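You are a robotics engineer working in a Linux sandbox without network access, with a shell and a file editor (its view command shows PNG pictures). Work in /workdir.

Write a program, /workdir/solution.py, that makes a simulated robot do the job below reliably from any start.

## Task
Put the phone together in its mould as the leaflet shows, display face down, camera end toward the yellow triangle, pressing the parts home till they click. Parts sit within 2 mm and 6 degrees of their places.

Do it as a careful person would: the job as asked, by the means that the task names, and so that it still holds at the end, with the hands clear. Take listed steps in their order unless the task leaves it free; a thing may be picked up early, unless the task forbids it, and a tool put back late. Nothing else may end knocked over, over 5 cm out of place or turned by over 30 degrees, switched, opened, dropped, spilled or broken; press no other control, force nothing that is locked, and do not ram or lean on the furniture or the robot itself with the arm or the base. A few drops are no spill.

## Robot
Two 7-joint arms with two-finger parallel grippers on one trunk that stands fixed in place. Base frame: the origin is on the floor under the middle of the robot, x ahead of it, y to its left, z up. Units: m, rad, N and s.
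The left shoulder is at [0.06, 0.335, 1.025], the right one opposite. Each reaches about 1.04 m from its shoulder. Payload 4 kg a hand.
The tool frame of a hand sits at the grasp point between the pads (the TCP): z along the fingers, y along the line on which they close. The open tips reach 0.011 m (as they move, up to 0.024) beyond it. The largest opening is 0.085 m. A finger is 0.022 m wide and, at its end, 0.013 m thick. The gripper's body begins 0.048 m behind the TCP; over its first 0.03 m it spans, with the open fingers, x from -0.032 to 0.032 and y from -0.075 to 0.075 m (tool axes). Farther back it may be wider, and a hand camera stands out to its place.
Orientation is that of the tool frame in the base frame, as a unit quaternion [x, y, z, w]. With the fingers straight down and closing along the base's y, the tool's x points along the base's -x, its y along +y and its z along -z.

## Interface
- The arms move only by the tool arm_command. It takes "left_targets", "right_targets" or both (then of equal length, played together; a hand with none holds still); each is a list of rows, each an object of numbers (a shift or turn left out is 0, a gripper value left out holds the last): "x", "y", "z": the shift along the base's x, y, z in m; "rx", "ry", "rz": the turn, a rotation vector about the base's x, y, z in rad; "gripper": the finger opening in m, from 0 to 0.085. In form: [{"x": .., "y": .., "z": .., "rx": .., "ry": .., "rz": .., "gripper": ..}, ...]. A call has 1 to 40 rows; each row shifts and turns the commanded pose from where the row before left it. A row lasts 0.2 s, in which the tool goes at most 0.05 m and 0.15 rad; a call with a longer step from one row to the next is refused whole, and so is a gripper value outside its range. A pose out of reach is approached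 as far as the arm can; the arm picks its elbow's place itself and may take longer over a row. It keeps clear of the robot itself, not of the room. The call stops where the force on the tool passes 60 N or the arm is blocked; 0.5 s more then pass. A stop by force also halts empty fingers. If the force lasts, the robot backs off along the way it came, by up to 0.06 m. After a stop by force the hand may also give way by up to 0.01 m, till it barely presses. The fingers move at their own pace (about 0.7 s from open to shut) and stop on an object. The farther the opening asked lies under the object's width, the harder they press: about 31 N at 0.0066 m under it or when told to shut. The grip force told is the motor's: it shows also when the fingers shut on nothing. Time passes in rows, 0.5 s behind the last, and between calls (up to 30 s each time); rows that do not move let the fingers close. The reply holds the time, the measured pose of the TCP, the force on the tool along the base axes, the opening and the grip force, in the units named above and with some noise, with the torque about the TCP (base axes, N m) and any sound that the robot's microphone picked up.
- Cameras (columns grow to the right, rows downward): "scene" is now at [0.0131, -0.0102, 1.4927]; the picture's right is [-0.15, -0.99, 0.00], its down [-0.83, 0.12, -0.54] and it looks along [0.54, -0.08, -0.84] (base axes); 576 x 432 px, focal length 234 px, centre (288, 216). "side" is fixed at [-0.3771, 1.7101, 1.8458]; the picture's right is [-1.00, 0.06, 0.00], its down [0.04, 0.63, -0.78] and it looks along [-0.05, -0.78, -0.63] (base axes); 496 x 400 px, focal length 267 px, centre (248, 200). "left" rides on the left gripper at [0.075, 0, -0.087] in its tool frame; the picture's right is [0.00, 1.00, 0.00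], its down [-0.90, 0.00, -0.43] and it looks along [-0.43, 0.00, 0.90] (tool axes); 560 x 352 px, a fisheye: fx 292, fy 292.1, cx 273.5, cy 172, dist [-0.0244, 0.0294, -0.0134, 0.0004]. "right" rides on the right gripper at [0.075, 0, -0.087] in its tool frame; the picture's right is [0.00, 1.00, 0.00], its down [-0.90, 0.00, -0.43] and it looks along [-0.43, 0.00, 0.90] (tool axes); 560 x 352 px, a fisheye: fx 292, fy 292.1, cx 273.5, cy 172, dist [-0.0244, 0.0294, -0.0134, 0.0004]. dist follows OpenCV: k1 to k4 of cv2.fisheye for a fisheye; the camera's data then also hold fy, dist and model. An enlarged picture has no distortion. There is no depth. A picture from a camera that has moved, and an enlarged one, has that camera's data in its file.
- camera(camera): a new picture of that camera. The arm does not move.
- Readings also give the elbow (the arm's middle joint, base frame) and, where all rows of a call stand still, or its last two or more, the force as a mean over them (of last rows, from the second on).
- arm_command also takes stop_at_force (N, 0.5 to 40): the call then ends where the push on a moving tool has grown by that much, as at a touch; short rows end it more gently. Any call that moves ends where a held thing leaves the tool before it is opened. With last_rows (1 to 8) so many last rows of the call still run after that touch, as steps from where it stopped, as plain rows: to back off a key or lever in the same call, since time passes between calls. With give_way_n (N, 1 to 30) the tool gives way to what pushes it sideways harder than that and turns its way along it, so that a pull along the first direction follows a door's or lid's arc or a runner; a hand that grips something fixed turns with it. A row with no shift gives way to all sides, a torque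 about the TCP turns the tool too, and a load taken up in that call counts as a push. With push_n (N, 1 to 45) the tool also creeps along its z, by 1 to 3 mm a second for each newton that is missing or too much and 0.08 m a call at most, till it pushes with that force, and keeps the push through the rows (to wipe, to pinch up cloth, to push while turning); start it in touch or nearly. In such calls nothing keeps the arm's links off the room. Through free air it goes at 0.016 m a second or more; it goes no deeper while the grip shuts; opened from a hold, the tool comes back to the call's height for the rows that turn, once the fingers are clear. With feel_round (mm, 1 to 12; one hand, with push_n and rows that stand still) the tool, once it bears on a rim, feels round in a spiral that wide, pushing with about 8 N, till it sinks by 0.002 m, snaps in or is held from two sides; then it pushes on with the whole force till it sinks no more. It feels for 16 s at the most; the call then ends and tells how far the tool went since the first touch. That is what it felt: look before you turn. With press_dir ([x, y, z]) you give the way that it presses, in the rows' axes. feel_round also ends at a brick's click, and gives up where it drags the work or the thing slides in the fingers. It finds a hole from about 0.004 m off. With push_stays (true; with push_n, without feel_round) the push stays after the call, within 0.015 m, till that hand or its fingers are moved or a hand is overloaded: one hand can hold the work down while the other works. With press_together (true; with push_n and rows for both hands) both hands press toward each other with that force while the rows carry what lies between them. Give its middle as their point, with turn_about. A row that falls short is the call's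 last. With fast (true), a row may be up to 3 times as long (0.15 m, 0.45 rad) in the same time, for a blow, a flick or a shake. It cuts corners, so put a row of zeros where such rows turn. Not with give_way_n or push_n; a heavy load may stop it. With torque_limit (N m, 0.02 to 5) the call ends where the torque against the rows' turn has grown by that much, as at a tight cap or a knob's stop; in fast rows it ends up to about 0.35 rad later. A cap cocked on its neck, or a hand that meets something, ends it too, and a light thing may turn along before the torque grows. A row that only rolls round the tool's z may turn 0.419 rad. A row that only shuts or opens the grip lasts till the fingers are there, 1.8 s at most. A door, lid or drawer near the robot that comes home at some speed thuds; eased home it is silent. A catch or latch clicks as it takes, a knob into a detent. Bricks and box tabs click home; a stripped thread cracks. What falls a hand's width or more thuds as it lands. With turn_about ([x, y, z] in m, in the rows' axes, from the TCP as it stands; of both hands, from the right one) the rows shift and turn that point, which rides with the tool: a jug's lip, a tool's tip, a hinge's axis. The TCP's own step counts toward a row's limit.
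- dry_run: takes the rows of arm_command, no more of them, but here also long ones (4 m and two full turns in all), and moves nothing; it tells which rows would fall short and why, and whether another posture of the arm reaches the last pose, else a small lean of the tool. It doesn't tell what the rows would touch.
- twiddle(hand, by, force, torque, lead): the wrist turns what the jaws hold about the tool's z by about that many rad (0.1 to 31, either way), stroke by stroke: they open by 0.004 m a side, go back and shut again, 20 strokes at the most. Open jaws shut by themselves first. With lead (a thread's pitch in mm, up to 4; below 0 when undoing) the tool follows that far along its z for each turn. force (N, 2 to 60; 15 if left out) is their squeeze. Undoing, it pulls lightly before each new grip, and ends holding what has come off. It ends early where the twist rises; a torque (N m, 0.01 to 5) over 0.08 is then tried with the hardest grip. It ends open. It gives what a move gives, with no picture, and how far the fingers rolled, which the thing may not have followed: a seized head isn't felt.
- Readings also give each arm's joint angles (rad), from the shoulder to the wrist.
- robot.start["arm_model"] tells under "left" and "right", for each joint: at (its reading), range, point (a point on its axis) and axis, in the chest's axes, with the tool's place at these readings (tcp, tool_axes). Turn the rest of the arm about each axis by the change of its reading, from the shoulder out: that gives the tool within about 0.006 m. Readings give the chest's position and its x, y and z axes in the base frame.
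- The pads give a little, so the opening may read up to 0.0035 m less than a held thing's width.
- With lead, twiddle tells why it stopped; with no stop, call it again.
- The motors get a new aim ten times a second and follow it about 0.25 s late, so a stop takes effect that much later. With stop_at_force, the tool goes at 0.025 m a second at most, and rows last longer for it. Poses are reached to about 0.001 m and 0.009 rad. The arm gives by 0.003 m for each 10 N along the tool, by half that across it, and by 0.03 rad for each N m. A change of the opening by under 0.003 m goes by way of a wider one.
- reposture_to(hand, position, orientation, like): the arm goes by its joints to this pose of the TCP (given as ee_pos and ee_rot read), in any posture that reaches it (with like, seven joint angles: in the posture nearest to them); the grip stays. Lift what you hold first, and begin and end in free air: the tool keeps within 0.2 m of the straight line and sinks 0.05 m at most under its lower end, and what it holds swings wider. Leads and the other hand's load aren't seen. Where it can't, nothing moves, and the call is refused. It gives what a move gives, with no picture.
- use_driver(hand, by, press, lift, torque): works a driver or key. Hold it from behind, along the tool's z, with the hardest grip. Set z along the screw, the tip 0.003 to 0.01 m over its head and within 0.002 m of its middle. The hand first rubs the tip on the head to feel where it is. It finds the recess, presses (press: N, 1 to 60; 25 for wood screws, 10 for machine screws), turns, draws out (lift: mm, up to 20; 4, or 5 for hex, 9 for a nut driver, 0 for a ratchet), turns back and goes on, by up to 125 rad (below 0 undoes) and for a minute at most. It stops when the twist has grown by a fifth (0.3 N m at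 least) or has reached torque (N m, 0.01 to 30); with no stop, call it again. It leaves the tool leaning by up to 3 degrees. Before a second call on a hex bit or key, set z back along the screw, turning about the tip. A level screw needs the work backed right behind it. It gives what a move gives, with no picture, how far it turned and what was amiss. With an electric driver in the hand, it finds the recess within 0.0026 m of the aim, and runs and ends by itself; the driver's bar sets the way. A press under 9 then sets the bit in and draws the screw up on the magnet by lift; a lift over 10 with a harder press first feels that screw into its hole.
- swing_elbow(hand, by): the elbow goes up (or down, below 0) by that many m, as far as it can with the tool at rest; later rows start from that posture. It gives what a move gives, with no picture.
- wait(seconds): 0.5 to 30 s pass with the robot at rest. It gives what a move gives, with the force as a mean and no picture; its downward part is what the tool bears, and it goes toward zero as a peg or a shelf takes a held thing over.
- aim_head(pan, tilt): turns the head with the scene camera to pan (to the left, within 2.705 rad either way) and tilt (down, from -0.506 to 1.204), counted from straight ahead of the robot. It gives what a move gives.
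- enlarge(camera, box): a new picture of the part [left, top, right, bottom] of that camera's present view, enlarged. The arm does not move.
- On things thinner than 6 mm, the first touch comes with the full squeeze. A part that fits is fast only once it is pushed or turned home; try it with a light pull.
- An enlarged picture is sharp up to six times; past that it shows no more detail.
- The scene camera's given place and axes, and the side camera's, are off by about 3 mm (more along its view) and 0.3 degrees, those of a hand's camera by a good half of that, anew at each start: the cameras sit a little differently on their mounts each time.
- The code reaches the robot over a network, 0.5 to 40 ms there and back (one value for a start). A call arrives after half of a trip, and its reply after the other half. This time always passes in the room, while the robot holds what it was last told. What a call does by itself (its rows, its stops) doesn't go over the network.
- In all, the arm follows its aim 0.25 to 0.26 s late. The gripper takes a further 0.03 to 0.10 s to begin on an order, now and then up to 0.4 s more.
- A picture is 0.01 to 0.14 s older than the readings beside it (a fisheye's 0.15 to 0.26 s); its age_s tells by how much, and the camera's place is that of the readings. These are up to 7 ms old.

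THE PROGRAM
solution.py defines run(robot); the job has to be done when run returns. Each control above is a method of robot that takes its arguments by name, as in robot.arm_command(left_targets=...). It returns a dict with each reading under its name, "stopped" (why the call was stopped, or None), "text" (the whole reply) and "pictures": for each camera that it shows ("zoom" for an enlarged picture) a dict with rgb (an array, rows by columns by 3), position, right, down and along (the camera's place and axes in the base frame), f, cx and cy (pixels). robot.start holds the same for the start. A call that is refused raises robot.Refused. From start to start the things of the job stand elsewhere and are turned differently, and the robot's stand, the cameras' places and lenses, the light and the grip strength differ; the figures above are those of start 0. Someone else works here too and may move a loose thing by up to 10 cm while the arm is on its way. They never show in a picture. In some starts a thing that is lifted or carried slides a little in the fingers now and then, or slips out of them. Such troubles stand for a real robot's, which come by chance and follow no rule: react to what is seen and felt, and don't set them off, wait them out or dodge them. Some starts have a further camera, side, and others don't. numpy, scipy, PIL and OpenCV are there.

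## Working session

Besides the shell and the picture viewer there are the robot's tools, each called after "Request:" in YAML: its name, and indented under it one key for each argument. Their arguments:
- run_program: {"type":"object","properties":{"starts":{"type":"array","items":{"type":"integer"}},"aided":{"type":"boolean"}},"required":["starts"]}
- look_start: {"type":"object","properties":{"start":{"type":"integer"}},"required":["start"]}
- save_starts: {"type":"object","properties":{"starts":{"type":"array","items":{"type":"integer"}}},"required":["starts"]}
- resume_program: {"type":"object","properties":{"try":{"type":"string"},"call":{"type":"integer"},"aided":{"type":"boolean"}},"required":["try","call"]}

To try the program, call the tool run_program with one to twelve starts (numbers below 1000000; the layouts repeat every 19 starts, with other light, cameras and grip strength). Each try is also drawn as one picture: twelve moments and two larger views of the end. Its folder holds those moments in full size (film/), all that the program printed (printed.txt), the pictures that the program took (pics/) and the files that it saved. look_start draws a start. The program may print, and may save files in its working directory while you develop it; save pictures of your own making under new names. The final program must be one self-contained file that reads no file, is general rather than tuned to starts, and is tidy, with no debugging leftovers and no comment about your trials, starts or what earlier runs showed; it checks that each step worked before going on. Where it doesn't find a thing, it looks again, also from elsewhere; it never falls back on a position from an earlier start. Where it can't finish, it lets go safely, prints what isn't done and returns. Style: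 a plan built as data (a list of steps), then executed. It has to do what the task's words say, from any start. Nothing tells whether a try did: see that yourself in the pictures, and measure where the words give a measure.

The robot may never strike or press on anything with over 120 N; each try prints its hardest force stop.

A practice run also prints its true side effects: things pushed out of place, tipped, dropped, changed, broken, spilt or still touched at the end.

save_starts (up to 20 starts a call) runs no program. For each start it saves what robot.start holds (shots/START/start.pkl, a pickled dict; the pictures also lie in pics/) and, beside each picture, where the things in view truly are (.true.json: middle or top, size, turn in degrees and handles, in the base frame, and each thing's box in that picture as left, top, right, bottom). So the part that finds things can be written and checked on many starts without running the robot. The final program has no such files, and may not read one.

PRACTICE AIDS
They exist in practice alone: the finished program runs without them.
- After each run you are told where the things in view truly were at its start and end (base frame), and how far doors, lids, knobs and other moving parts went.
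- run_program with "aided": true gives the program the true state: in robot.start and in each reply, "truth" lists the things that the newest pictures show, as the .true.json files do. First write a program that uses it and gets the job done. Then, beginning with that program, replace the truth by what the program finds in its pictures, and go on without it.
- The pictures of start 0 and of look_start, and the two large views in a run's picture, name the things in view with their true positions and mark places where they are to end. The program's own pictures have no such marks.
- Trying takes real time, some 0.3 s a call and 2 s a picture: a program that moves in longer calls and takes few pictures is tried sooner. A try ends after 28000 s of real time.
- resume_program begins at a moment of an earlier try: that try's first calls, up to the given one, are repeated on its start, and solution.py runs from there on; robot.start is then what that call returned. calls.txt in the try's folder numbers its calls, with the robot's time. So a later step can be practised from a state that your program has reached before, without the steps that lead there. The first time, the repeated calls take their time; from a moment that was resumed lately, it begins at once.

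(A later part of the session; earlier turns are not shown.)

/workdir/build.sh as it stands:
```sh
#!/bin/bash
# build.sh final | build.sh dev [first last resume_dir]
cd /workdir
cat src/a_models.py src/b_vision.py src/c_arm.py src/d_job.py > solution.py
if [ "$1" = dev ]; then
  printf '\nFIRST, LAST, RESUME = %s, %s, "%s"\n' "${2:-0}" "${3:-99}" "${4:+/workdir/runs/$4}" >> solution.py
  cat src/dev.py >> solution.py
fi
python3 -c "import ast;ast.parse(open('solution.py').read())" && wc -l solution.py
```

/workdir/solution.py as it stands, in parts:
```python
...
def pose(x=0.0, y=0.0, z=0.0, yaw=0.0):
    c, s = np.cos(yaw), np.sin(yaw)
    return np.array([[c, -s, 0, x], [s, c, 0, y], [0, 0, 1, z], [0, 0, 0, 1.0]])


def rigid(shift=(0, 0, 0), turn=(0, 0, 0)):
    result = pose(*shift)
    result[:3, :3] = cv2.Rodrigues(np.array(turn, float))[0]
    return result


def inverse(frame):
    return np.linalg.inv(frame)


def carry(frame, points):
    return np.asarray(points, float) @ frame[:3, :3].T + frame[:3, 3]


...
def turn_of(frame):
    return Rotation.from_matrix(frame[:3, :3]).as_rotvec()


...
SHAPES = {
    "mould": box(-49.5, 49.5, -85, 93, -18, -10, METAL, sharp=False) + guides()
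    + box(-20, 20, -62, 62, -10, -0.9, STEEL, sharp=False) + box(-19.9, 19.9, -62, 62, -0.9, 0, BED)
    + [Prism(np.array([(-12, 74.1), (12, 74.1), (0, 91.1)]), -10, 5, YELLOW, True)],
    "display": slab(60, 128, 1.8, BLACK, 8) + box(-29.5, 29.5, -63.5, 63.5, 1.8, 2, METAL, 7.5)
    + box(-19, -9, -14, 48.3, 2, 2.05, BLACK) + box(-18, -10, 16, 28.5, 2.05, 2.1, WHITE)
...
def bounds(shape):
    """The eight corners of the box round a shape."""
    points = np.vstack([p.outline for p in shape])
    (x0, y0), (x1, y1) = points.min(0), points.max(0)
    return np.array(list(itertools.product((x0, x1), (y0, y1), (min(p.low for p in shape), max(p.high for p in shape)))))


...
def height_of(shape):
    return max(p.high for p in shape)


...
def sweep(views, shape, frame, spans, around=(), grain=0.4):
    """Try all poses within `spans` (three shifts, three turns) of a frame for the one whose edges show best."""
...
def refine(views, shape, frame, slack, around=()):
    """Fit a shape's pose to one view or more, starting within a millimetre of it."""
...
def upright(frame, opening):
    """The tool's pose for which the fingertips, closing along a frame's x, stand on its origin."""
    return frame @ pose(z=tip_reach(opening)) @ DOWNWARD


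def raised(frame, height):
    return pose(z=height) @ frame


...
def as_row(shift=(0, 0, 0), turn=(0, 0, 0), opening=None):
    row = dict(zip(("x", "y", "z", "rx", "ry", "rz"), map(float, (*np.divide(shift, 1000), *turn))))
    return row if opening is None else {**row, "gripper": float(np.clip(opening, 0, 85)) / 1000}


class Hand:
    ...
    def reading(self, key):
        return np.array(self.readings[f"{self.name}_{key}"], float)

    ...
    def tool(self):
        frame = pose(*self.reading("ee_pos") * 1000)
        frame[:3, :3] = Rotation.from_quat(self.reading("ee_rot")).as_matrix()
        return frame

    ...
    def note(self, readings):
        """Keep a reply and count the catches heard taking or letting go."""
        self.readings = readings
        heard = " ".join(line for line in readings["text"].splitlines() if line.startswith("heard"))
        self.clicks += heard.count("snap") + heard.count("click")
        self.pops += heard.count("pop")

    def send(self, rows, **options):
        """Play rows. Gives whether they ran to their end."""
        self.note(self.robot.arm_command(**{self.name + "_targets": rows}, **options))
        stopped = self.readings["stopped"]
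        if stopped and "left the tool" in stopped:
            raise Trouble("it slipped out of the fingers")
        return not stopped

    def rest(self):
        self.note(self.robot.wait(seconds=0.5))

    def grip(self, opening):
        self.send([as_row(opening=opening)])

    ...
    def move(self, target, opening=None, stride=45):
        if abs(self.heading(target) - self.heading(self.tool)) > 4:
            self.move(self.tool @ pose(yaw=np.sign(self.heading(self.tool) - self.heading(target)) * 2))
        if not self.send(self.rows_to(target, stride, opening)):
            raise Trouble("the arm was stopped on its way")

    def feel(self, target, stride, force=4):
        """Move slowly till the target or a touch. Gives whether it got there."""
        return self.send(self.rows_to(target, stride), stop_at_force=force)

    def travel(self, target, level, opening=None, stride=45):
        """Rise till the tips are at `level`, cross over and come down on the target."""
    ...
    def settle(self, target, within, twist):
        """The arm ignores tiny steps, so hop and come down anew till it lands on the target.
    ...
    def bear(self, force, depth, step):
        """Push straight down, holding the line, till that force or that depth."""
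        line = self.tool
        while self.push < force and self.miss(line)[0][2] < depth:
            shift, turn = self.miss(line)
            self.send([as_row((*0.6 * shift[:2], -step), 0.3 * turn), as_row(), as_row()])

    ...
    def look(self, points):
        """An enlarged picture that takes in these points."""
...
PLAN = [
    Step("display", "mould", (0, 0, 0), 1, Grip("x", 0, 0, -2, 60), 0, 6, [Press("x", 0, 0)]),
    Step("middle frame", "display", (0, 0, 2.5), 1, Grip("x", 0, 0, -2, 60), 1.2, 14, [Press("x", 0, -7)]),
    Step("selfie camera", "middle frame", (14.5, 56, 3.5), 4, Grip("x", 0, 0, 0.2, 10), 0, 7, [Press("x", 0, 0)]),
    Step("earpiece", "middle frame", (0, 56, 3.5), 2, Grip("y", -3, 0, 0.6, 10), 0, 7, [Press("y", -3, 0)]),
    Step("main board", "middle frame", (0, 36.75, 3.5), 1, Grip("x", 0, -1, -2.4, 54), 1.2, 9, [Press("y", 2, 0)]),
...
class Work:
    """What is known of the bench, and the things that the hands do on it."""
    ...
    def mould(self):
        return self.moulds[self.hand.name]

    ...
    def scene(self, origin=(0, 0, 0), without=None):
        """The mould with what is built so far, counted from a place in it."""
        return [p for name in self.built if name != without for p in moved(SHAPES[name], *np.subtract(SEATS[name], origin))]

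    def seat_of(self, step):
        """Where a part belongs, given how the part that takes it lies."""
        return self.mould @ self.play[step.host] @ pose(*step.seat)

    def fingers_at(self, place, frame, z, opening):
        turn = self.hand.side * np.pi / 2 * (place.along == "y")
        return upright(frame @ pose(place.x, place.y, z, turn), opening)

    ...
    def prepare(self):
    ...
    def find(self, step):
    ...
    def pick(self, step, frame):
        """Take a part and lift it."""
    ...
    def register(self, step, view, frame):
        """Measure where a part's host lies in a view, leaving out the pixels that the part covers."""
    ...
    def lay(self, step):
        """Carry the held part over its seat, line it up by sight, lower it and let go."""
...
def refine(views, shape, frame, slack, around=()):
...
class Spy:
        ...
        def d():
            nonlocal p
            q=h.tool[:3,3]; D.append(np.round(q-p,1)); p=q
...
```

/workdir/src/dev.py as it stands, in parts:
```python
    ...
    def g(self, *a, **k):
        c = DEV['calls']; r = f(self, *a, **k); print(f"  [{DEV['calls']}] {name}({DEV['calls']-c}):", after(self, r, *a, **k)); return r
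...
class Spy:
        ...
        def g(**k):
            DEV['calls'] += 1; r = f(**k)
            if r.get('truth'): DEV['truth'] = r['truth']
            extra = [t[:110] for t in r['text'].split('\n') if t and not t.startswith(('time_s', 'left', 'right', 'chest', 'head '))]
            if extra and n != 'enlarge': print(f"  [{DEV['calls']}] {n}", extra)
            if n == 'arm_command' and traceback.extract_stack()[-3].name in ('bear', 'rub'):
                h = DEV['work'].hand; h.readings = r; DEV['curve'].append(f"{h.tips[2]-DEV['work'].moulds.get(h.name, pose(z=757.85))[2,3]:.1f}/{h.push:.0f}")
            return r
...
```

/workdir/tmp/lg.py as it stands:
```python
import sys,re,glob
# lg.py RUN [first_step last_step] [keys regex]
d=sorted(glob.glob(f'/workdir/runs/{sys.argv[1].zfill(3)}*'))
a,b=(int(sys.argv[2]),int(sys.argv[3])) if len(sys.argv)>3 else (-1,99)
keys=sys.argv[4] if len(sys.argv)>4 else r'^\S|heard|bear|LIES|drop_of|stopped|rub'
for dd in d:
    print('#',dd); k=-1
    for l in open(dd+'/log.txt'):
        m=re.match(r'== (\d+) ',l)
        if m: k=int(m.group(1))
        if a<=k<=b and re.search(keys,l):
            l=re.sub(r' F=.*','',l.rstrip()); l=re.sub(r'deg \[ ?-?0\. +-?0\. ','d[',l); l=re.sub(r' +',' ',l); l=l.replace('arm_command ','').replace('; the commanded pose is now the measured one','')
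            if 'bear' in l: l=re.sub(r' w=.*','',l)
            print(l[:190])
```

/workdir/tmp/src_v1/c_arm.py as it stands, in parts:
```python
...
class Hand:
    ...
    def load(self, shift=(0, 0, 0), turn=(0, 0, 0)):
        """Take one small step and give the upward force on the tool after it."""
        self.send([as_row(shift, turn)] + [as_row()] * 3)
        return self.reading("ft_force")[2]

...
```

```bash
cd /workdir && sed -n '/^def jac/,/^def _run/p' runs/014_start0/solution.py; python3 -c "
import pickle
s=pickle.load(open('shots/0/start.pkl','rb'))
print(s['arm_model']['left']); print(s['left_joint angles'], s['chest axes'], s.keys())"
```

```text
def jac(h):
    m = h.robot.start['arm_model'][h.name]; T = np.eye(4); cols = []
    for at, p, a, q in zip(m['at'], m['point'], m['axis'], h.reading('joint angles')):
        p = np.multiply(p, 1000); cols.append((carry(T, p), T[:3, :3] @ a))
        T = T @ pose(*p) @ rigid(turn=np.multiply(a, q - at)) @ pose(*-p)
    tcp = carry(T, np.multiply(m['tcp'], 1000))
    return np.array([np.r_[np.cross(a, tcp - p), a] for p, a in cols]).T
def _run(robot):
{'at': [0.05027, 0.51993, -0.49183, 1.40115, 0.24731, 1.28177, 2.58448], 'range': [[-3.05433, 3.05433], [-2.19911, 2.19911], [-3.05433, 3.05433], [0.03491, 2.53073], [-3.05433, 3.05433], [-2.04204, 2.04204], [-3.05433, 3.05433]], 'point': [[0.06, 0.33, -0.1284], [0.0603, 0.3354, 0.0], [0.165, 0.3365, 0.1826], [0.2665, 0.3257, 0.3667], [0.4331, 0.2146, 0.3088], [0.5192, 0.1607, 0.2786], [0.5191, 0.1606, 0.1111]], 'axis': [[0.0, 0.0, -1.0], [0.0503, 0.9987, 0.0], [0.4962, -0.025, 0.8679], [0.4537, 0.8597, -0.2346], [0.8135, -0.507, -0.285], [0.5289, 0.8487, 0.0], [0.0001, 0.0, -1.0]], 'slides': [False, False, False, False, False, False, False], 'tcp': [0.5191, 0.1606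, -0.0309], 'tool_axes': [[-1.0, 0.0003, -0.0001], [0.0003, 1.0, 0.0], [0.0001, 0.0, -1.0]]}
[0.051, 0.52, -0.492, 1.401, 0.248, 1.281, 2.585] [[1.0, -0.0002, 0.0], [0.0002, 1.0, 0.0], [0.0, 0.0, 1.0]] dict_keys(['stopped', 'text', 'time_s', 'left_ee_pos', 'left_ee_rot', 'left_ft_force', 'left_torque', 'left_grip_width', 'left_finger_force', 'left_joint angles', 'left_elbow', 'right_ee_pos', 'right_ee_rot', 'right_ft_force', 'right_torque', 'right_grip_width', 'right_finger_force', 'right_joint angles', 'right_elbow', 'chest position', 'chest axes', 'head pan, tilt', 'pictures', 'arm_model'])
```

```bash
cd /workdir && cat > tmp/e8.py <<'E'
TAIL=70
def jac(h):
    m = h.robot.start['arm_model'][h.name]; T = np.eye(4); cols = []
    for at, p, a, q in zip(m['at'], m['point'], m['axis'], h.reading('joint angles')):
        p = np.multiply(p, 1000); cols.append((carry(T, p), T[:3, :3] @ a))
        T = T @ pose(*p) @ rigid(turn=np.multiply(a, q - at)) @ pose(*-p)
    tcp = carry(T, np.multiply(m['tcp'], 1000))
    return np.array([np.r_[np.cross(a, tcp - p), a] for p, a in cols]).T
def _run(robot):
    w = Work(robot); h = w.hands[0]; rng=np.random.default_rng(0)
    base = upright(pose(520, 30, 800, -np.pi/2), 0)
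    h.move(base, 20); h.send([as_row()]*4); h.rest()
    J = jac(h); P = np.linalg.pinv(J); q0 = h.reading('joint angles'); T0 = h.tool
    def go(d):
        T = pose(*d[:3]) @ T0; T[:3,:3] = rigid(turn=d[3:])[:3,:3] @ T0[:3,:3]
        h.note(robot.reposture_to(hand=h.name, position=(T[:3,3]/1000).tolist(), orientation=Rotation.from_matrix(T[:3,:3]).as_quat().tolist(), like=(q0+P@d).tolist())); h.rest()
        print(np.round(d[:3],2), np.round(h.tool[:3,3]-T[:3,3],1), np.round(turn_of(h.tool@inverse(T))*1000), np.round(np.degrees(h.reading('joint angles')-q0-P@d)*10,1))
    for i in range(14): go(np.array([0,0.2*i,0,0,0,0]))
    for i in range(10): go(np.array([0.2*i,0,0,0,0,0]))
    for i in range(14): go(np.r_[rng.uniform(-2,2,3),0,0,0])
E
./build.sh dev 0 99 && cat tmp/e8.py >> solution.py
```

```text
1223 solution.py
```

Request:
run_program:
  starts: [0]

```text
start 0: the program ran to its end; ended at 72 s after 79 calls; force stops 0; side effects: none; picture: runs/030_start0/film.png
truly, at the start (base frame, m): cleaned display middle [0.438, 0.174, 0.754], turned -89.0 degrees; earpiece middle [0.421, -0.223, 0.755], turned -89.0 degrees; selfie camera middle [0.469, -0.222, 0.755], turned -89.0 degrees; vibration motor middle [0.517, -0.221, 0.755], turned -89.0 degrees; middle frame middle [0.439, 0.084, 0.755], turned -89.0 degrees; main board middle [0.548, 0.175, 0.754], turned -89.0 degrees; board cover middle [0.549, 0.085, 0.754], turned -89.0 degrees; small battery middle [0.622, 0.176, 0.755], turned -89.0 degrees; link cable middle [0.623, 0.086, 0.755], turned -89.0 degrees; phone back middle [0.463, -0.132, 0.756], turned -89.0 degrees; charging board middle [0.583, -0.116, 0.755], turned -89.0 degrees; main camera middle [0.584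, -0.174, 0.755], turned -89.0 degrees; wide camera middle [0.585, -0.232, 0.755], turned -89.0 degrees; loudspeaker middle [0.647, -0.115, 0.755], turned -89.0 degrees; port cover middle [0.648, -0.173, 0.755], turned -89.0 degrees; lens cover middle [0.649, -0.231, 0.754], turned -89.0 degrees
truly, at the end (base frame, m): cleaned display middle [0.438, 0.174, 0.754], turned -89.0 degrees; earpiece middle [0.421, -0.223, 0.755], turned -89.0 degrees; selfie camera middle [0.469, -0.222, 0.755], turned -89.0 degrees; vibration motor middle [0.517, -0.221, 0.755], turned -89.0 degrees; middle frame middle [0.439, 0.084, 0.755], turned -89.0 degrees; main board middle [0.548, 0.175, 0.754], turned -89.0 degrees; board cover middle [0.549, 0.085, 0.754], turned -89.0 degrees; small battery middle [0.622, 0.176, 0.755], turned -89.0 degrees; link cable middle [0.623, 0.086, 0.755], turned -89.0 degrees; phone back middle [0.463, -0.132, 0.756], turned -89.0 degrees; charging board middle [0.583, -0.116, 0.755], turned -89.0 degrees; main camera middle [0.584, -0.174, 0.755], turned -89.0 degrees; wide camera middle [0.585, -0.232, 0.755], turned -89.0 degrees; loudspeaker middle [0.647, -0.115, 0.755], turned -89.0 degrees; port cover middle [0.648, -0.173, 0.755], turned -89.0 degrees; lens cover middle [0.649, -0.231, 0.754], turned -89.0 degrees
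 -0.1  0.8 -0.2]
[0.  1.4 0. ] [ 0.1 -0.4  0.1] [0. 0. 0.] [ 0.4 -0.3  0.1 -1.3 -0.1  1.  -0.3]
[0.  1.6 0. ] [ 0.2 -0.5  0.1] [0. 0. 0.] [ 0.6 -0.2  0.1 -1.5 -0.1  1.1 -0.4]
[0.  1.8 0. ] [0.1 0.2 0.1] [0. 0. 0.] [-0.3 -0.1  0.1 -0.6 -0.1  0.1 -0.5]
[0. 2. 0.] [0.1 0.  0.1] [0. 0. 0.] [-0.1  0.   0.2 -0.9 -0.1  0.2 -0.7]
[0.  2.2 0. ] [ 0.1 -0.2  0.1] [0. 0. 0.] [ 0.1  0.1  0.2 -1.2 -0.1  0.4 -0.8]
[0.  2.4 0. ] [ 0.1 -0.4  0.1] [0. 0. 0.] [ 0.3  0.2  0.2 -1.4 -0.1  0.5 -0.9]
[0.  2.6 0. ] [ 0.1 -0.6  0.1] [0. 0. 0.] [ 0.6  0.4  0.2 -1.7 -0.1  0.6 -1. ]
[0. 0. 0.] [-0.1  0.2  0.1] [0. 0. 0.] [0. 0. 0. 0. 0. 0. 0.]
[0.2 0.  0. ] [-0.3  0.2  0.1] [0. 0. 0.] [ 0.1 -0.2 -0.   0.4 -0.  -0.2 -0.2]
[0.4 0.  0. ] [-0.5  0.2  0.1] [0. 0. 0.] [ 0.1 -0.4 -0.   0.8 -0.  -0.4 -0.4]
[0.6 0.  0. ] [0.3 0.  0.1] [0. 0. 0.] [ 0.2  0.6 -0.  -1.1 -0.   1.6  0. ]
[0.8 0.  0. ] [0.1 0.  0.1] [0. 0. 0.] [ 0.2  0.4 -0.  -0.7 -0.   1.4 -0.1]
[1. 0. 0.] [-0.1  0.   0.1] [0. 0. 0.] [ 0.3  0.2 -0.  -0.3 -0.   1.2 -0.3]
[1.2 0.  0. ] [-0.3  0.   0.1] [0. 0. 0.] [ 0.3  0.1 -0.   0.1 -0.   1.  -0.5]
[1.4 0.  0. ] [-0.5  0.   0.1] [0. 0. 0.] [ 0.4 -0.1 -0.   0.5 -0.   0.8 -0.7]
[1.6 0.  0. ] [ 0.1 -0.3  0. ] [0. 0. 0.] [ 0.4  0.8 -0.  -0.8 -0.   1.1 -0.9]
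[1.8 0.  0. ] [-0.1 -0.3  0. ] [0. 0. 0.] [ 0.5  0.7 -0.1 -0.4 -0.   0.9 -1. ]
[ 0.55 -0.92 -1.84] [ 0.2 -0.1  0. ] [0. 0. 0.] [ 0.   0.4 -0.1 -0.9  0.5  1.1 -0.6]
[-1.93  1.25  1.65] [ 0.6  0.2 -0.5] [0. 0. 0.] [-0.1  0.9 -0.5 -0.7  0.5  0.9  0.5]
[0.43 0.92 0.17] [0.1 0.2 0.3] [0. 0. 0.] [-1.1  0.3 -1.  -0.3  1.2  1.1 -0.4]
[ 1.74  1.26 -1.99] [-0.1 -0.4  0.5] [0. 0. 0.] [ 0.4 -0.1 -0.6 -0.3  1.5  0.3 -1.2]
[ 1.43 -1.87  0.92] [-0.4  0.1  0.2] [0. 0. 0.] [-0.4 -0.5 -1.1  0.6  1.5  0.  -1.5]
[-1.3   1.45  0.17] [-0.2  0.1 -0.2] [0. 0. 0.] [-1.   0.4 -0.9  0.1  1.1  0.5 -0.9]
[-0.8  -0.31 -1.89] [ 0.3 -0.3 -0.1] [0. 0. 0.] [ 0.3  0.2 -0.6 -1.5  1.7  1.3 -2. ]
[-1.5   0.68  0.59] [0.  0.  0.3] [0. 0. 0.] [-0.7  0.5 -0.9 -0.8  1.3  1.3 -1.5]
[ 0.46 -0.47  1.99] [ 0.  -0.2 -0.2] [0. 0. 0.] [-0.1  0.9 -1.7 -0.9  1.9  0.7 -1.8]
[1.92 0.74 0.6 ] [ 0.1 -0.5 -0.2] [0. 0. 0.] [-0.9  0.3 -1.  -0.8  2.4  0.5 -1.8]
[ 0.75 -0.44 -1.46] [ 0.1 -0.2 -0. ] [0. 0. 0.] [-0.5  0.2 -1.7 -0.9  1.8  0.7 -1.1]
[ 0.89  0.1  -0.76] [0.2 0.5 0.5] [0. 0. 0.] [-0.9 -0.2 -1.4 -1.   2.   1.2 -0.6]
[-0.06  1.56  1.74] [ 0.3  0.  -0.2] [0. 0. 0.] [-0.9  0.6 -1.6 -0.7  2.8  1.2 -1.4]
[-0.57  0.29 -0.71] [-0.3  0.1  0. ] [0. 0. 0.] [-1.1  0.1 -2.5 -0.1  2.   0.6 -1.8]
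```

```bash
cd /workdir && cat > tmp/lat.py <<'E'
import re,numpy as np
np.set_printoptions(precision=2,suppress=True)
def nums(s): return np.array(s.split(),float)
def peaks(P,tag):
    P=np.unique(np.round(np.array(P)/0.1)*0.1,axis=0); g=np.arange(-1.7,1.71,0.03)
    K=np.stack(np.meshgrid(g,g,g[g>=-0.02],indexing='ij'),-1).reshape(-1,3); K=K[np.linalg.norm(K,axis=1)>0.5]
    A=np.abs(np.exp(2j*np.pi*K@P.T).mean(1)); print(tag,len(P))
    for _ in range(7):
        i=A.argmax(); print('  ',K[i],'period %.2f'%(1/np.linalg.norm(K[i])),'%.2f'%A[i]); A[(np.linalg.norm(K-K[i],axis=1)<0.35)|(np.linalg.norm(K+K[i],axis=1)<0.35)]=0
P=[]
for l in open('runs/030_start0/log.txt'):
    b=re.findall(r'\[(.*?)\]',l)
    if len(b)==4 and not l.startswith('  '): P.append(nums(b[0])+nums(b[1])); print(P[-1], b[3])
peaks(P,'030')
P=[]
for l in open('runs/013_start0/log.txt'):
    b=re.findall(r'\[(.*?)\]',l)
    if len(b)==3 and 'hop' not in l: P.append(nums(b[0]))
peaks(P,'013')
E
python3 tmp/lat.py
```

```text
[ 0.   0.  -0.1] 0. 0. 0. 0. 0. 0. 0.
[ 0.   0.  -0.1]  0.2  0.1  0.  -0.3 -0.   0.1 -0.1
[ 0.   0.  -0.1]  0.4  0.2  0.  -0.5 -0.   0.3 -0.2
[ 0.  -0.1 -0.1]  0.7  0.3  0.  -0.8 -0.   0.4 -0.4
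[0.2 1.  0.1] -0.3 -0.7  0.1 -0.5 -0.   0.5  0.1
[0.2 1.1 0.1] -0.  -0.6  0.1 -0.7 -0.1  0.7 -0. 
[0.2 1.  0.1]  0.2 -0.5  0.1 -1.  -0.1  0.8 -0.2
[0.1 1.  0.1]  0.4 -0.3  0.1 -1.3 -0.1  1.  -0.3
[0.2 1.1 0.1]  0.6 -0.2  0.1 -1.5 -0.1  1.1 -0.4
[0.1 2.  0.1] -0.3 -0.1  0.1 -0.6 -0.1  0.1 -0.5
[0.1 2.  0.1] -0.1  0.   0.2 -0.9 -0.1  0.2 -0.7
[0.1 2.  0.1]  0.1  0.1  0.2 -1.2 -0.1  0.4 -0.8
[0.1 2.  0.1]  0.3  0.2  0.2 -1.4 -0.1  0.5 -0.9
[0.1 2.  0.1]  0.6  0.4  0.2 -1.7 -0.1  0.6 -1. 
[-0.1  0.2  0.1] 0. 0. 0. 0. 0. 0. 0.
[-0.1  0.2  0.1]  0.1 -0.2 -0.   0.4 -0.  -0.2 -0.2
[-0.1  0.2  0.1]  0.1 -0.4 -0.   0.8 -0.  -0.4 -0.4
[0.9 0.  0.1]  0.2  0.6 -0.  -1.1 -0.   1.6  0. 
[0.9 0.  0.1]  0.2  0.4 -0.  -0.7 -0.   1.4 -0.1
[0.9 0.  0.1]  0.3  0.2 -0.  -0.3 -0.   1.2 -0.3
[0.9 0.  0.1]  0.3  0.1 -0.   0.1 -0.   1.  -0.5
[0.9 0.  0.1]  0.4 -0.1 -0.   0.5 -0.   0.8 -0.7
[ 1.7 -0.3  0. ]  0.4  0.8 -0.  -0.8 -0.   1.1 -0.9
[ 1.7 -0.3  0. ]  0.5  0.7 -0.1 -0.4 -0.   0.9 -1. 
[ 0.75 -1.02 -1.84]  0.   0.4 -0.1 -0.9  0.5  1.1 -0.6
[-1.33  1.45  1.15] -0.1  0.9 -0.5 -0.7  0.5  0.9  0.5
[0.53 1.12 0.47] -1.1  0.3 -1.  -0.3  1.2  1.1 -0.4
[ 1.64  0.86 -1.49]  0.4 -0.1 -0.6 -0.3  1.5  0.3 -1.2
[ 1.03 -1.77  1.12] -0.4 -0.5 -1.1  0.6  1.5  0.  -1.5
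[-1.5   1.55 -0.03] -1.   0.4 -0.9  0.1  1.1  0.5 -0.9
[-0.5  -0.61 -1.99]  0.3  0.2 -0.6 -1.5  1.7  1.3 -2. 
[-1.5   0.68  0.89] -0.7  0.5 -0.9 -0.8  1.3  1.3 -1.5
[ 0.46 -0.67  1.79] -0.1  0.9 -1.7 -0.9  1.9  0.7 -1.8
[2.02 0.24 0.4 ] -0.9  0.3 -1.  -0.8  2.4  0.5 -1.8
[ 0.85 -0.64 -1.46] -0.5  0.2 -1.7 -0.9  1.8  0.7 -1.1
[ 1.09  0.6  -0.26] -0.9 -0.2 -1.4 -1.   2.   1.2 -0.6
[0.24 1.56 1.54] -0.9  0.6 -1.6 -0.7  2.8  1.2 -1.4
[-0.87  0.39 -0.71] -1.1  0.1 -2.5 -0.1  2.   0.6 -1.8
030 23
   [ 0.91 -1.1   1.03] period 0.57 0.70
   [-1.07 -0.95  1.09] period 0.56 0.67
   [ 1.21 -0.17  1.27] period 0.57 0.65
   [-0.14 -0.08  0.61] period 1.58 0.65
   [-0.35  0.94  0.94] period 0.73 0.63
   [-0.29 -1.13  1.12] period 0.62 0.63
   [-1.13  0.07  0.19] period 0.87 0.63
013 45
   [0.04 0.94 0.07] period 1.06 0.78
   [ 0.49 -0.11  0.01] period 1.99 0.74
   [-0.56  1.09  0.07] period 0.81 0.70
   [0.7  0.64 0.94] period 0.75 0.64
   [ 0.85 -0.17 -0.02] period 1.15 0.64
   [0.13 0.94 0.94] period 0.75 0.64
   [-0.92  0.04  1.03] period 0.72 0.60
```

```bash
cd /workdir
cat > tmp/e9.py <<'E'
TAIL=40
def measure(w, step, tag):
    h, shape, around, views = w.hand, SHAPES[step.part], w.scene(step.seat), []
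    opening = step.grip.width + 24
    above = w.fingers_at(step.grip, w.seat_of(step), height_of(shape) + 14, opening)
    for aside in (1, 0):
        h.travel(above @ pose(-45 * aside, 55 * aside, -20 * aside), w.mould[2, 3] + 20, opening)
        views.append(h.look(carry(w.seat_of(step), bounds(shape) + np.sign(bounds(shape)) * (16, 16, 0))))
    t = time.time(); f = sweep(views, shape, raised(w.seat_of(step), 1), (3.2, 3.2, 0.8, 1.4, 1.4, 1.4), around, 0.8)
    w.register(step, views[1], f)
    f = sweep(views, shape, f, (0.8, 0.8, 0.8, 0.7, 0.7, 0.7), around)
    fit = refine(views, shape, f, (1, 1, 1, 1, 1, 1), around); d = inverse(w.seat_of(step)) @ fit.pose
    print('M', tag, d[:3, 3], np.degrees(turn_of(d)).round(1), f'{fit.support:.2f} play', w.play[step.host][:2, 3], f'{time.time()-t:.1f}s'); return d
def drag(w, step, lies, d, force, pushed):
    h, spot, seat = w.hand, step.presses[0], w.seat_of(step); top = height_of(SHAPES[step.part])
    target = w.fingers_at(spot, seat @ pose(*lies[:2, 3]), top, 0)
    h.travel(raised(target, 12), seat[2, 3] + top + 12, 0); h.grip(0)
    if h.feel(raised(target, 3), 4, 3): h.settle(raised(target, 2.8), 0.5, 0.02)
    h.bear(force, 6, 1.1); p0 = h.tips; out = []; v = seat[:3, :3] @ (*d, 0); n = int(np.ceil(np.linalg.norm(v) / 1.0))
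    for k in range(n):
        h.send([as_row(v / n), as_row(), as_row()], **({'push_n': force} if pushed else {}))
        out.append(f"{np.round(seat[:3,:3].T @ (h.tips - p0),1)}F{np.round(seat[:3,:3].T @ h.reading('ft_force'),0)}")
    print('D', d, force, pushed, f'z0 {p0[2]-seat[2,3]-top:.1f}', ' '.join(out).replace('  ', ' '))
    h.move(raised(h.tool, 12), stride=3)
def put(w, step, off):
    w.last_seen = None; w.pick(step, w.find(step)); w.lay(step._replace(seat=tuple(np.add(step.seat, (*off, 0)))))
def _run(robot):
    w = Work(robot); w.prepare(); w.built += ['display', 'middle frame']
    s = PLAN[2]; put(w, s, (0, -1.3)); L = measure(w, s, 'laid')
    for d, f, p in (((0, 2.0), 3, False), ((0, 2.0), 3, False), ((0, -4), 3, False), ((4, 0), 3, True)):
        drag(w, s, L, d, f, p); L = measure(w, s, 'after')
    w.built.append(s.part); s = PLAN[3]; put(w, s, (1.2, 1.2)); L = measure(w, s, 'laid')
    for k in range(3):
        d = -L[:2, 3] * (1 + 0.8 / np.hypot(*L[:2, 3])); drag(w, s, L, d.round(1), 3, True); L = measure(w, s, 'after')
    w.built.append(s.part); s = PLAN[8]; put(w, s, (-1.2, 0)); L = measure(w, s, 'laid')
    for k in range(2):
        d = -L[:2, 3] * (1 + 0.8 / np.hypot(*L[:2, 3])); drag(w, s, L, d.round(1), 3, True); L = measure(w, s, 'after')
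E
./build.sh dev 2 99 028_start0 && cat tmp/e9.py >> solution.py; sed -n '130,140p' runs/028_start0/calls.txt; grep -n '^225' runs/028_start0/calls.txt
```

```text
1223 solution.py
130 190.9 s arm_command
131 192.1 s arm_command
132 193.2 s arm_command
133 194.3 s arm_command
134 195.3 s wait
135 195.4 s enlarge
136 197.3 s arm_command
137 198.5 s arm_command
138 199.2 s arm_command
139 200.4 s arm_command
140 201.5 s arm_command
225:225 294.5 s enlarge
```

Request:
resume_program:
  try: "028_start0"
  call: 225
  aided: true

```text
start 0: the program ran to its end; ended at 701 s after 357 calls; force stops 0; side effects: none; picture: runs/031_start0/film.png
truly, at the start (base frame, m): cleaned display middle [0.438, 0.174, 0.754], turned -89.0 degrees; earpiece middle [0.421, -0.223, 0.755], turned -89.0 degrees; selfie camera middle [0.469, -0.222, 0.755], turned -89.0 degrees; vibration motor middle [0.517, -0.221, 0.755], turned -89.0 degrees; middle frame middle [0.439, 0.084, 0.755], turned -89.0 degrees; main board middle [0.548, 0.175, 0.754], turned -89.0 degrees; board cover middle [0.549, 0.085, 0.754], turned -89.0 degrees; small battery middle [0.622, 0.176, 0.755], turned -89.0 degrees; link cable middle [0.623, 0.086, 0.755], turned -89.0 degrees; phone back middle [0.463, -0.132, 0.756], turned -89.0 degrees; charging board middle [0.583, -0.116, 0.755], turned -89.0 degrees; main camera middle [0.584, -0.174, 0.755], turned -89.0 degrees; wide camera middle [0.585, -0.232, 0.755], turned -89.0 degrees; loudspeaker middle [0.647, -0.115, 0.755], turned -89.0 degrees; port cover middle [0.648, -0.173, 0.755], turned -89.0 degrees; lens cover middle [0.649, -0.231, 0.754], turned -89.0 degrees
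truly, at the end (base frame, m): cleaned display middle [0.505, -0.015, 0.759], turned -90.0 degrees; earpiece middle [0.561, -0.016, 0.765], turned -90.0 degrees; selfie camera middle [0.56, -0.03, 0.765], turned -90.0 degrees; vibration motor middle [0.461, -0.037, 0.765], turned -88.0 degrees; middle frame middle [0.505, -0.015, 0.762], turned -90.0 degrees; main board middle [0.548, 0.175, 0.754], turned -89.0 degrees; board cover middle [0.549, 0.085, 0.754], turned -89.0 degrees; small battery middle [0.622, 0.176, 0.755], turned -89.0 degrees; link cable middle [0.623, 0.086, 0.755], turned -89.0 degrees; phone back middle [0.463, -0.132, 0.756], turned -89.0 degrees; charging board middle [0.583, -0.116, 0.755], turned -89.0 degrees; main camera middle [0.584, -0.174, 0.755], turned -89.0 degrees; wide camera middle [0.585, -0.232, 0.755], turned -89.0 degrees; loudspeaker middle [0.647, -0.115, 0.755], turned -89.0 degrees; port cover middle [0.648, -0.173, 0.755], turned -89.0 degrees; lens cover middle [0.649, -0.231, 0.754], turned -89.0 degrees
M laid [ 0.03 -1.41  1.09] [-11.1  -2.8   0.2] 0.85 play [0.29 0.5 ] 1.1s
D (0, 2.0) 3 False z0 1.7 [-0.1 0.1 -0.1]F[-0. -1. 3.] [-0.3 0.2 -0.1]F[ 1. -2. 5.]
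M after [ 0.01 -1.56  1.36] [-10.8  -2.4   0.3] 0.94 play [-0.13  0.61] 1.1s
D (0, 2.0) 3 False z0 1.4 [-0.1 0.1 -0. ]F[0. 0. 3.] [-0.2 0.1 -0. ]F[ 0. -2. 5.]
M after [ 0.02 -1.24  1.14] [-10.9  -2.    0.2] 0.93 play [-0.14  0.59] 1.5s
D (0, -4) 3 False z0 1.6 [-0. -0.2 0. ]F[0. 0. 4.] [-0. -0.9 0.1]F[1. 1. 4.] [ 0.3 -1.9 0.1]F[-1. 1. 2.] [ 0.3 -2.7 0.5]F[1. 1. 4.]
M after [ 0.19 -3.21  1.63] [-13.6  -1.7   0.3] 0.96 play [-0.15 -0.02] 1.6s
D (4, 0) 3 True z0 1.9 [ 0.3 -0.  0.1]F[-2. -0. 3.] [ 2.2 0.5 -0.4]F[ 1. -1. 5.] [ 2.5 0.2 -0.2]F[-2. -0. 3.] [ 3.7 -0. -0. ]F[-0. 0. 5.]
M after [ 0.42 -3.1   1.72] [-13.   -0.8   0.7] 0.97 play [0.22 0.23] 1.7s
M laid [0.99 1.85 3.23] [ 5.4 -6.3  1.9] 0.74 play [0.5  0.79] 2.2s
D [-1.4 -2.6] 3 True z0 2.0 [-1.1 -0.9 -0.3]F[0. 0. 3.] [-1. -1.3 -0.3]F[0. 1. 2.] [-1.8 -1.7 -0.3]F[1. 2. 2.]
M after [1.38 0.17 1.21] [ 0.4 -6.3  0.2] 0.86 play [ 0.59 -0.  ] 2.1s
D [-2.2 -0.3] 3 True z0 1.6 [0.1 0. 0.2]F[0. 0. 3.] [-0.5 0.1 0.1]F[ 1. -1. 4.] [-0.8 0.3 0.1]F[ 1. -1. 3.]
M after [1.06 0.52 1.61] [ 5.3 -8.4  1. ] 0.91 play [0.61 0.41] 2.1s
D [-1.8 -0.9] 3 True z0 1.9 [-1. -0.5 -0.1]F[-0. 0. 3.] [-1. -0.8 0. ]F[0. 1. 3.] [-1.7 -1.7 -0.2]F[1. 1. 2.]
M after [1.06 0.31 1.34] [ 4.8 -7.4  1.1] 0.85 play [0.34 0.06] 2.1s
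M laid [-1.84 -0.01  1.44] [ 0.2 13.5  1.8] 0.95 play [-0.65  0.29] 1.6s
D [2.6 0. ] 3 True z0 1.2 [ 0.7 -0.  0.3]F[0. 0. 2.] [ 1. -0.  0.3]F[-0. 0. 2.] [ 1.6 -0.2 0. ]F[-1. -1. 5.]
M after [-1.86 -0.1   1.6 ] [-1.1 13.3  1.3] 0.95 play [-0.38  0.5 ] 2.0s
D [2.7 0.1] 3 True z0 1.3 [ 0.3 -0.  0.1]F[-1. -0. 3.] [ 1.8 0.2 -0.3]F[ 0. -1. 4.] [ 2.2 0.3 -0.1]F[-1. 0. 3.]
M after [-1.56 -0.32  1.73] [-1.5 12.6  0.8] 0.96 play [-0.33  0.57] 2.1s
```

```bash
cd /workdir && python3 tmp/lg.py 24 2 12 '^== [0-9]|heard|bear|LIES' | cut -c1-200; python3 tmp/lg.py 26 4 10 '^== [0-9]|heard|bear|PROUD' | cut -c1-200
```

```text
# /workdir/runs/024_start0
== 2 selfie camera (call 210)
 [248] examine(3): LIES [-0.19 0.24 0. ] deg [ 0.36 -0.06 1.35]
 [256] bear(4): clicks 0 9.7/1 8.3/-1 7.8/3 7.9/4 tips [13.93 58.09 7.94]
 [260] bear(4): clicks 0 7.7/7 7.7/9 7.7/11 7.6/13 tips [13.88 58.09 7.64]
 [266] bear(6): clicks 0 7.6/18 7.5/22 7.4/28 7.4/33 7.1/38 7.1/42 tips [13.58 58.24 7.14]
 [271] examine(4): LIES [ 0.17 -0.22 0. ] deg [ 0.41 -0.04 1.61]
== 3 earpiece (call 271)
 [310] examine(3): LIES [-0.22 0.06 0. ] deg [-0.01 -0.37 -0.55]
 [317] bear(4): clicks 0 8.8/0 7.6/-1 7.6/0 7.4/4 tips [-3.16 56.66 7.43]
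 [322] bear(5): clicks 0 7.3/5 7.2/6 7.1/10 7.2/11 7.2/13 tips [-3.23 56.97 7.23]
 [328] bear(6): clicks 0 7.3/18 7.2/21 7.2/26 7.1/33 7.1/37 7.1/41 tips [-3.26 57.13 7.13]
 [333] examine(4): LIES [-0.2 -0.36 0. ] deg [-0.03 -0.41 -0.42]
== 4 main board (call 333)
 [392] examine(4): LIES [-0.12 0.6 0. ] deg [0.17 0.03 0.88]
 [403] ['heard: snap']
 [403] bear(3): clicks 2 7.2/0 6.8/1 5.6/3 tips [ 2.32 39.15 5.61]
 [408] bear(5): clicks 2 5.6/5 5.5/6 5.4/9 5.3/11 5.3/13 tips [ 2.32 39.25 5.31]
 [410] ['heard: pop']
 [415] bear(7): clicks 2 5.2/16 4.7/21 4.6/27 4.5/31 4.4/33 4.3/40 4.3/43 tips [ 2.65 39.45 4.31]
 [421] examine(5): LIES [ 0.05 0.15 -0. ] deg [-0.01 -0.05 0.85]
== 5 wide camera (call 421)
 [469] examine(3): LIES [0.16 0.62 0. ] deg [ 0.59 -0.09 0.98]
 [481] ['heard: snap']
 [481] bear(2): clicks 1 10.1/0 9.0/1 tips [-5.36 38.77 9.04]
 [487] bear(6): clicks 1 8.8/3 8.7/6 8.6/7 8.4/9 8.3/10 8.1/14 tips [-5.76 39.31 8.14]
 [491] ['heard: pop']
 [493] bear(6): clicks 1 8.0/17 7.8/22 7.7/27 7.0/31 7.0/34 6.9/40 tips [-6.53 40.38 6.94]
 [498] examine(4): LIES [ 0.02 -0.08 0. ] deg [ 0.33 -0.04 0.11]
== 6 main camera (call 498)
 [565] ['heard: snap']
 [569] ['heard: snap']
 [573] examine(3): LIES [0.83 0.03 0. ] deg [-0.02 -0.19 -0.15]
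 [579] ['heard: snap']
 [579] bear(2): clicks 4 10.5/2 9.3/1 tips [-20.43 39.46 9.34]
 [584] ['heard: pop']
 [585] bear(6): clicks 4 9.1/5 9.0/5 8.8/9 8.7/9 8.2/11 8.2/12 tips [-21.2 40.16 8.24]
 [587] ['heard: pop']
 [592] bear(7): clicks 4 8.0/16 7.2/20 7.3/29 7.4/29 7.4/34 7.3/39 7.3/44 tips [-21.56 40.53 7.34]
 [597] examine(4): LIES [-0.01 -0.07 0. ] deg [-0.02 0.12 -0.41]
== 7 board cover (call 597)
 [649] examine(3): LIES [-1.23 0.12 0. ] deg [0.11 0.13 5.08]
 [658] ['heard: snap']
 [658] bear(3): clicks 3 10.0/0 9.3/1 8.0/3 tips [14.85 39.58 8.01]
 [659] ['heard: snap']
 [659] bear(1): clicks 4 8.1/3 tips [14.25 40.09 8.11]
 [663] ['heard: pop']
 [669] bear(10): clicks 4 7.6/8 7.4/10 7.4/15 6.8/19 6.7/21 6.6/24 6.5/29 6.5/34 6.4/37 6.4/42 tips [15.32 41.12 6.41]
 [674] examine(4): LIES [-0.17 0.09 0. ] deg [ 0.07 -0.04 4.98]
== 8 vibration motor (call 674)
 [712] ['heard: snap']
 [721] examine(3): LIES [-0.21 -0.03 -0. ] deg [-0.24 0.02 -0.01]
 [730] bear(4): clicks 5 9.2/1 7.9/-0 7.4/2 7.3/4 tips [ 22.64 -42.92 7.34]
 [733] bear(3): clicks 5 7.1/8 7.2/11 7.2/13 tips [ 22.29 -42.87 7.24]
 [738] bear(5): clicks 5 7.1/19 7.0/24 7.0/30 6.9/35 6.9/41 tips [ 22.19 -42.82 6.94]
 [743] examine(4): LIES [-0.41 -0.58 -0. ] deg [-0.01 -0.02 -0.09]
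== 9 charging board (call 743)
 [805] examine(3): LIES [-0.16 1.5 -0. ] deg [ 0.08 0.39 -0.92]
 [813] bear(4): clicks 5 8.9/1 8.5/2 8.3/2 7.9/6 tips [ 3.57 -53.64 7.94]
 [816] bear(3): clicks 5 7.9/8 7.9/11 7.8/13 tips [ 3.02 -53.64 7.84]
 [822] bear(6): clicks 5 7.6/18 7.1/23 6.9/29 5.7/32 5.7/37 5.7/42 tips [ 1.93 -52.84 5.74]
 [827] examine(4): LIES [-0.67 1.06 -0. ] deg [-0.51 -0.07 0.07]
== 10 loudspeaker (call 827)
 [869] examine(3): LIES [ 1.55 -0.08 0. ] deg [0.02 0.2 0.24]
 [878] bear(2): clicks 5 10.4/2 10.1/4 tips [-14.76 -49.85 10.14]
 [882] bear(4): clicks 5 9.7/5 9.4/8 9.4/11 9.4/13 tips [-15.73 -49.45 9.44]
 [888] bear(6): clicks 5 9.2/16 9.1/20 8.9/26 8.6/32 8.5/37 8.4/46 tips [-16.72 -48.71 8.44]
 [893] examine(4): LIES [ 2.96 -0.19 0. ] deg [-0.08 0.19 0.82]
== 11 port cover (call 893)
 [980] examine(3): LIES [0.69 0.44 0. ] deg [-0.03 -0.55 4.96]
 [996] bear(3): clicks 5 10.4/-0 9.4/3 9.4/4 tips [ 4.28 -52.34 9.43]
 [999] ['heard: snap']
 [999] bear(3): clicks 6 9.2/5 8.9/10 8.9/11 tips [ 4.23 -52.14 8.93]
 [1004] bear(5): clicks 6 9.0/15 8.8/23 8.7/27 8.6/32 8.5/40 tips [ 4.43 -51.99 8.53]
 [1005] ['heard: pop']
 [1008] examine(3): LIES [0.79 0.36 0. ] deg [-0.02 -0.54 4.53]
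== 12 battery (call 1008)
 [1045] examine(3): LIES [-0.63 1.98 -0. ] deg [-0.18 0.01 -0.15]
 [1056] bear(3): clicks 4 9.8/0 9.8/2 9.7/4 tips [-4.38 -6.14 9.71]
 [1059] bear(3): clicks 4 9.6/7 9.3/9 9.2/12 tips [-3.83 -5.5 9.21]
 [1062] ['heard: snap']
 [1062] bear(3): clicks 5 9.1/16 9.0/22 8.5/24 tips [-3.27 -4.65 8.51]
 [1063] ['heard: pop']
 [1066] examine(3): LIES [1.79 2.54 0. ] deg [-0.05 0.04 -0.74]
# /workdir/runs/026_start0
== 4 main board (call 303)
 [373] ['heard: snap']
 [375] bear(5): clicks 2 7.5/0 6.8/2 5.7/2 5.7/3 5.6/5 tips [ 2.38 37.28 5.61]
PROUD -0.1
 [377] bear(2): clicks 2 5.5/8 5.5/9 tips [ 2.48 37.28 5.51]
PROUD -0.11
== 5 wide camera (call 382)
 [425] ['heard: snap']
 [427] bear(5): clicks 1 10.3/-0 10.0/2 9.1/1 9.0/3 8.8/5 tips [-5.13 39.67 8.83]
PROUD 0.63
 [429] bear(2): clicks 1 8.8/6 8.7/8 tips [-5.23 39.67 8.73]
PROUD 0.58
== 6 main camera (call 433)
 [489] ['heard: snap']
 [492] bear(3): clicks 2 9.1/1 9.0/3 8.9/5 tips [-21.66 39.53 8.94]
PROUD 0.23
 [494] bear(2): clicks 2 8.8/5 8.6/9 tips [-21.86 39.63 8.64]
PROUD 0.01
== 7 board cover (call 498)
 [546] ['heard: snap']
 [547] bear(4): clicks 3 10.7/0 9.7/-0 8.4/2 8.3/4 tips [14.95 40.58 8.3 ]
PROUD -0.23
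 [550] bear(3): clicks 3 8.2/6 8.2/7 8.0/9 tips [15.06 40.68 8. ]
PROUD -0.43
== 8 vibration motor (call 554)
 [602] bear(5): clicks 2 9.5/-0 8.0/-0 7.5/0 7.5/2 7.3/5 tips [ 22.34 -44.26 7.34]
PROUD -0.27
 [604] bear(2): clicks 2 7.2/7 7.2/10 tips [ 22.34 -44.22 7.24]
PROUD -0.26
== 9 charging board (call 608)
 [657] ['heard: snap']
 [657] bear(3): clicks 3 8.8/0 8.1/2 7.3/4 tips [ 6.13 -54.34 7.33]
PROUD 0.3
 [660] bear(3): clicks 3 7.1/7 7.0/8 7.1/10 tips [ 6.13 -54.19 7.13]
PROUD 0.23
== 10 loudspeaker (call 664)
 [705] ['heard: snap']
 [705] bear(3): clicks 4 9.8/1 9.4/2 8.5/4 tips [-11.72 -49.43 8.54]
PROUD 0.42
 [708] bear(3): clicks 4 8.4/5 8.3/8 8.2/11 tips [-11.76 -49.32 8.24]
PROUD 0.25
```

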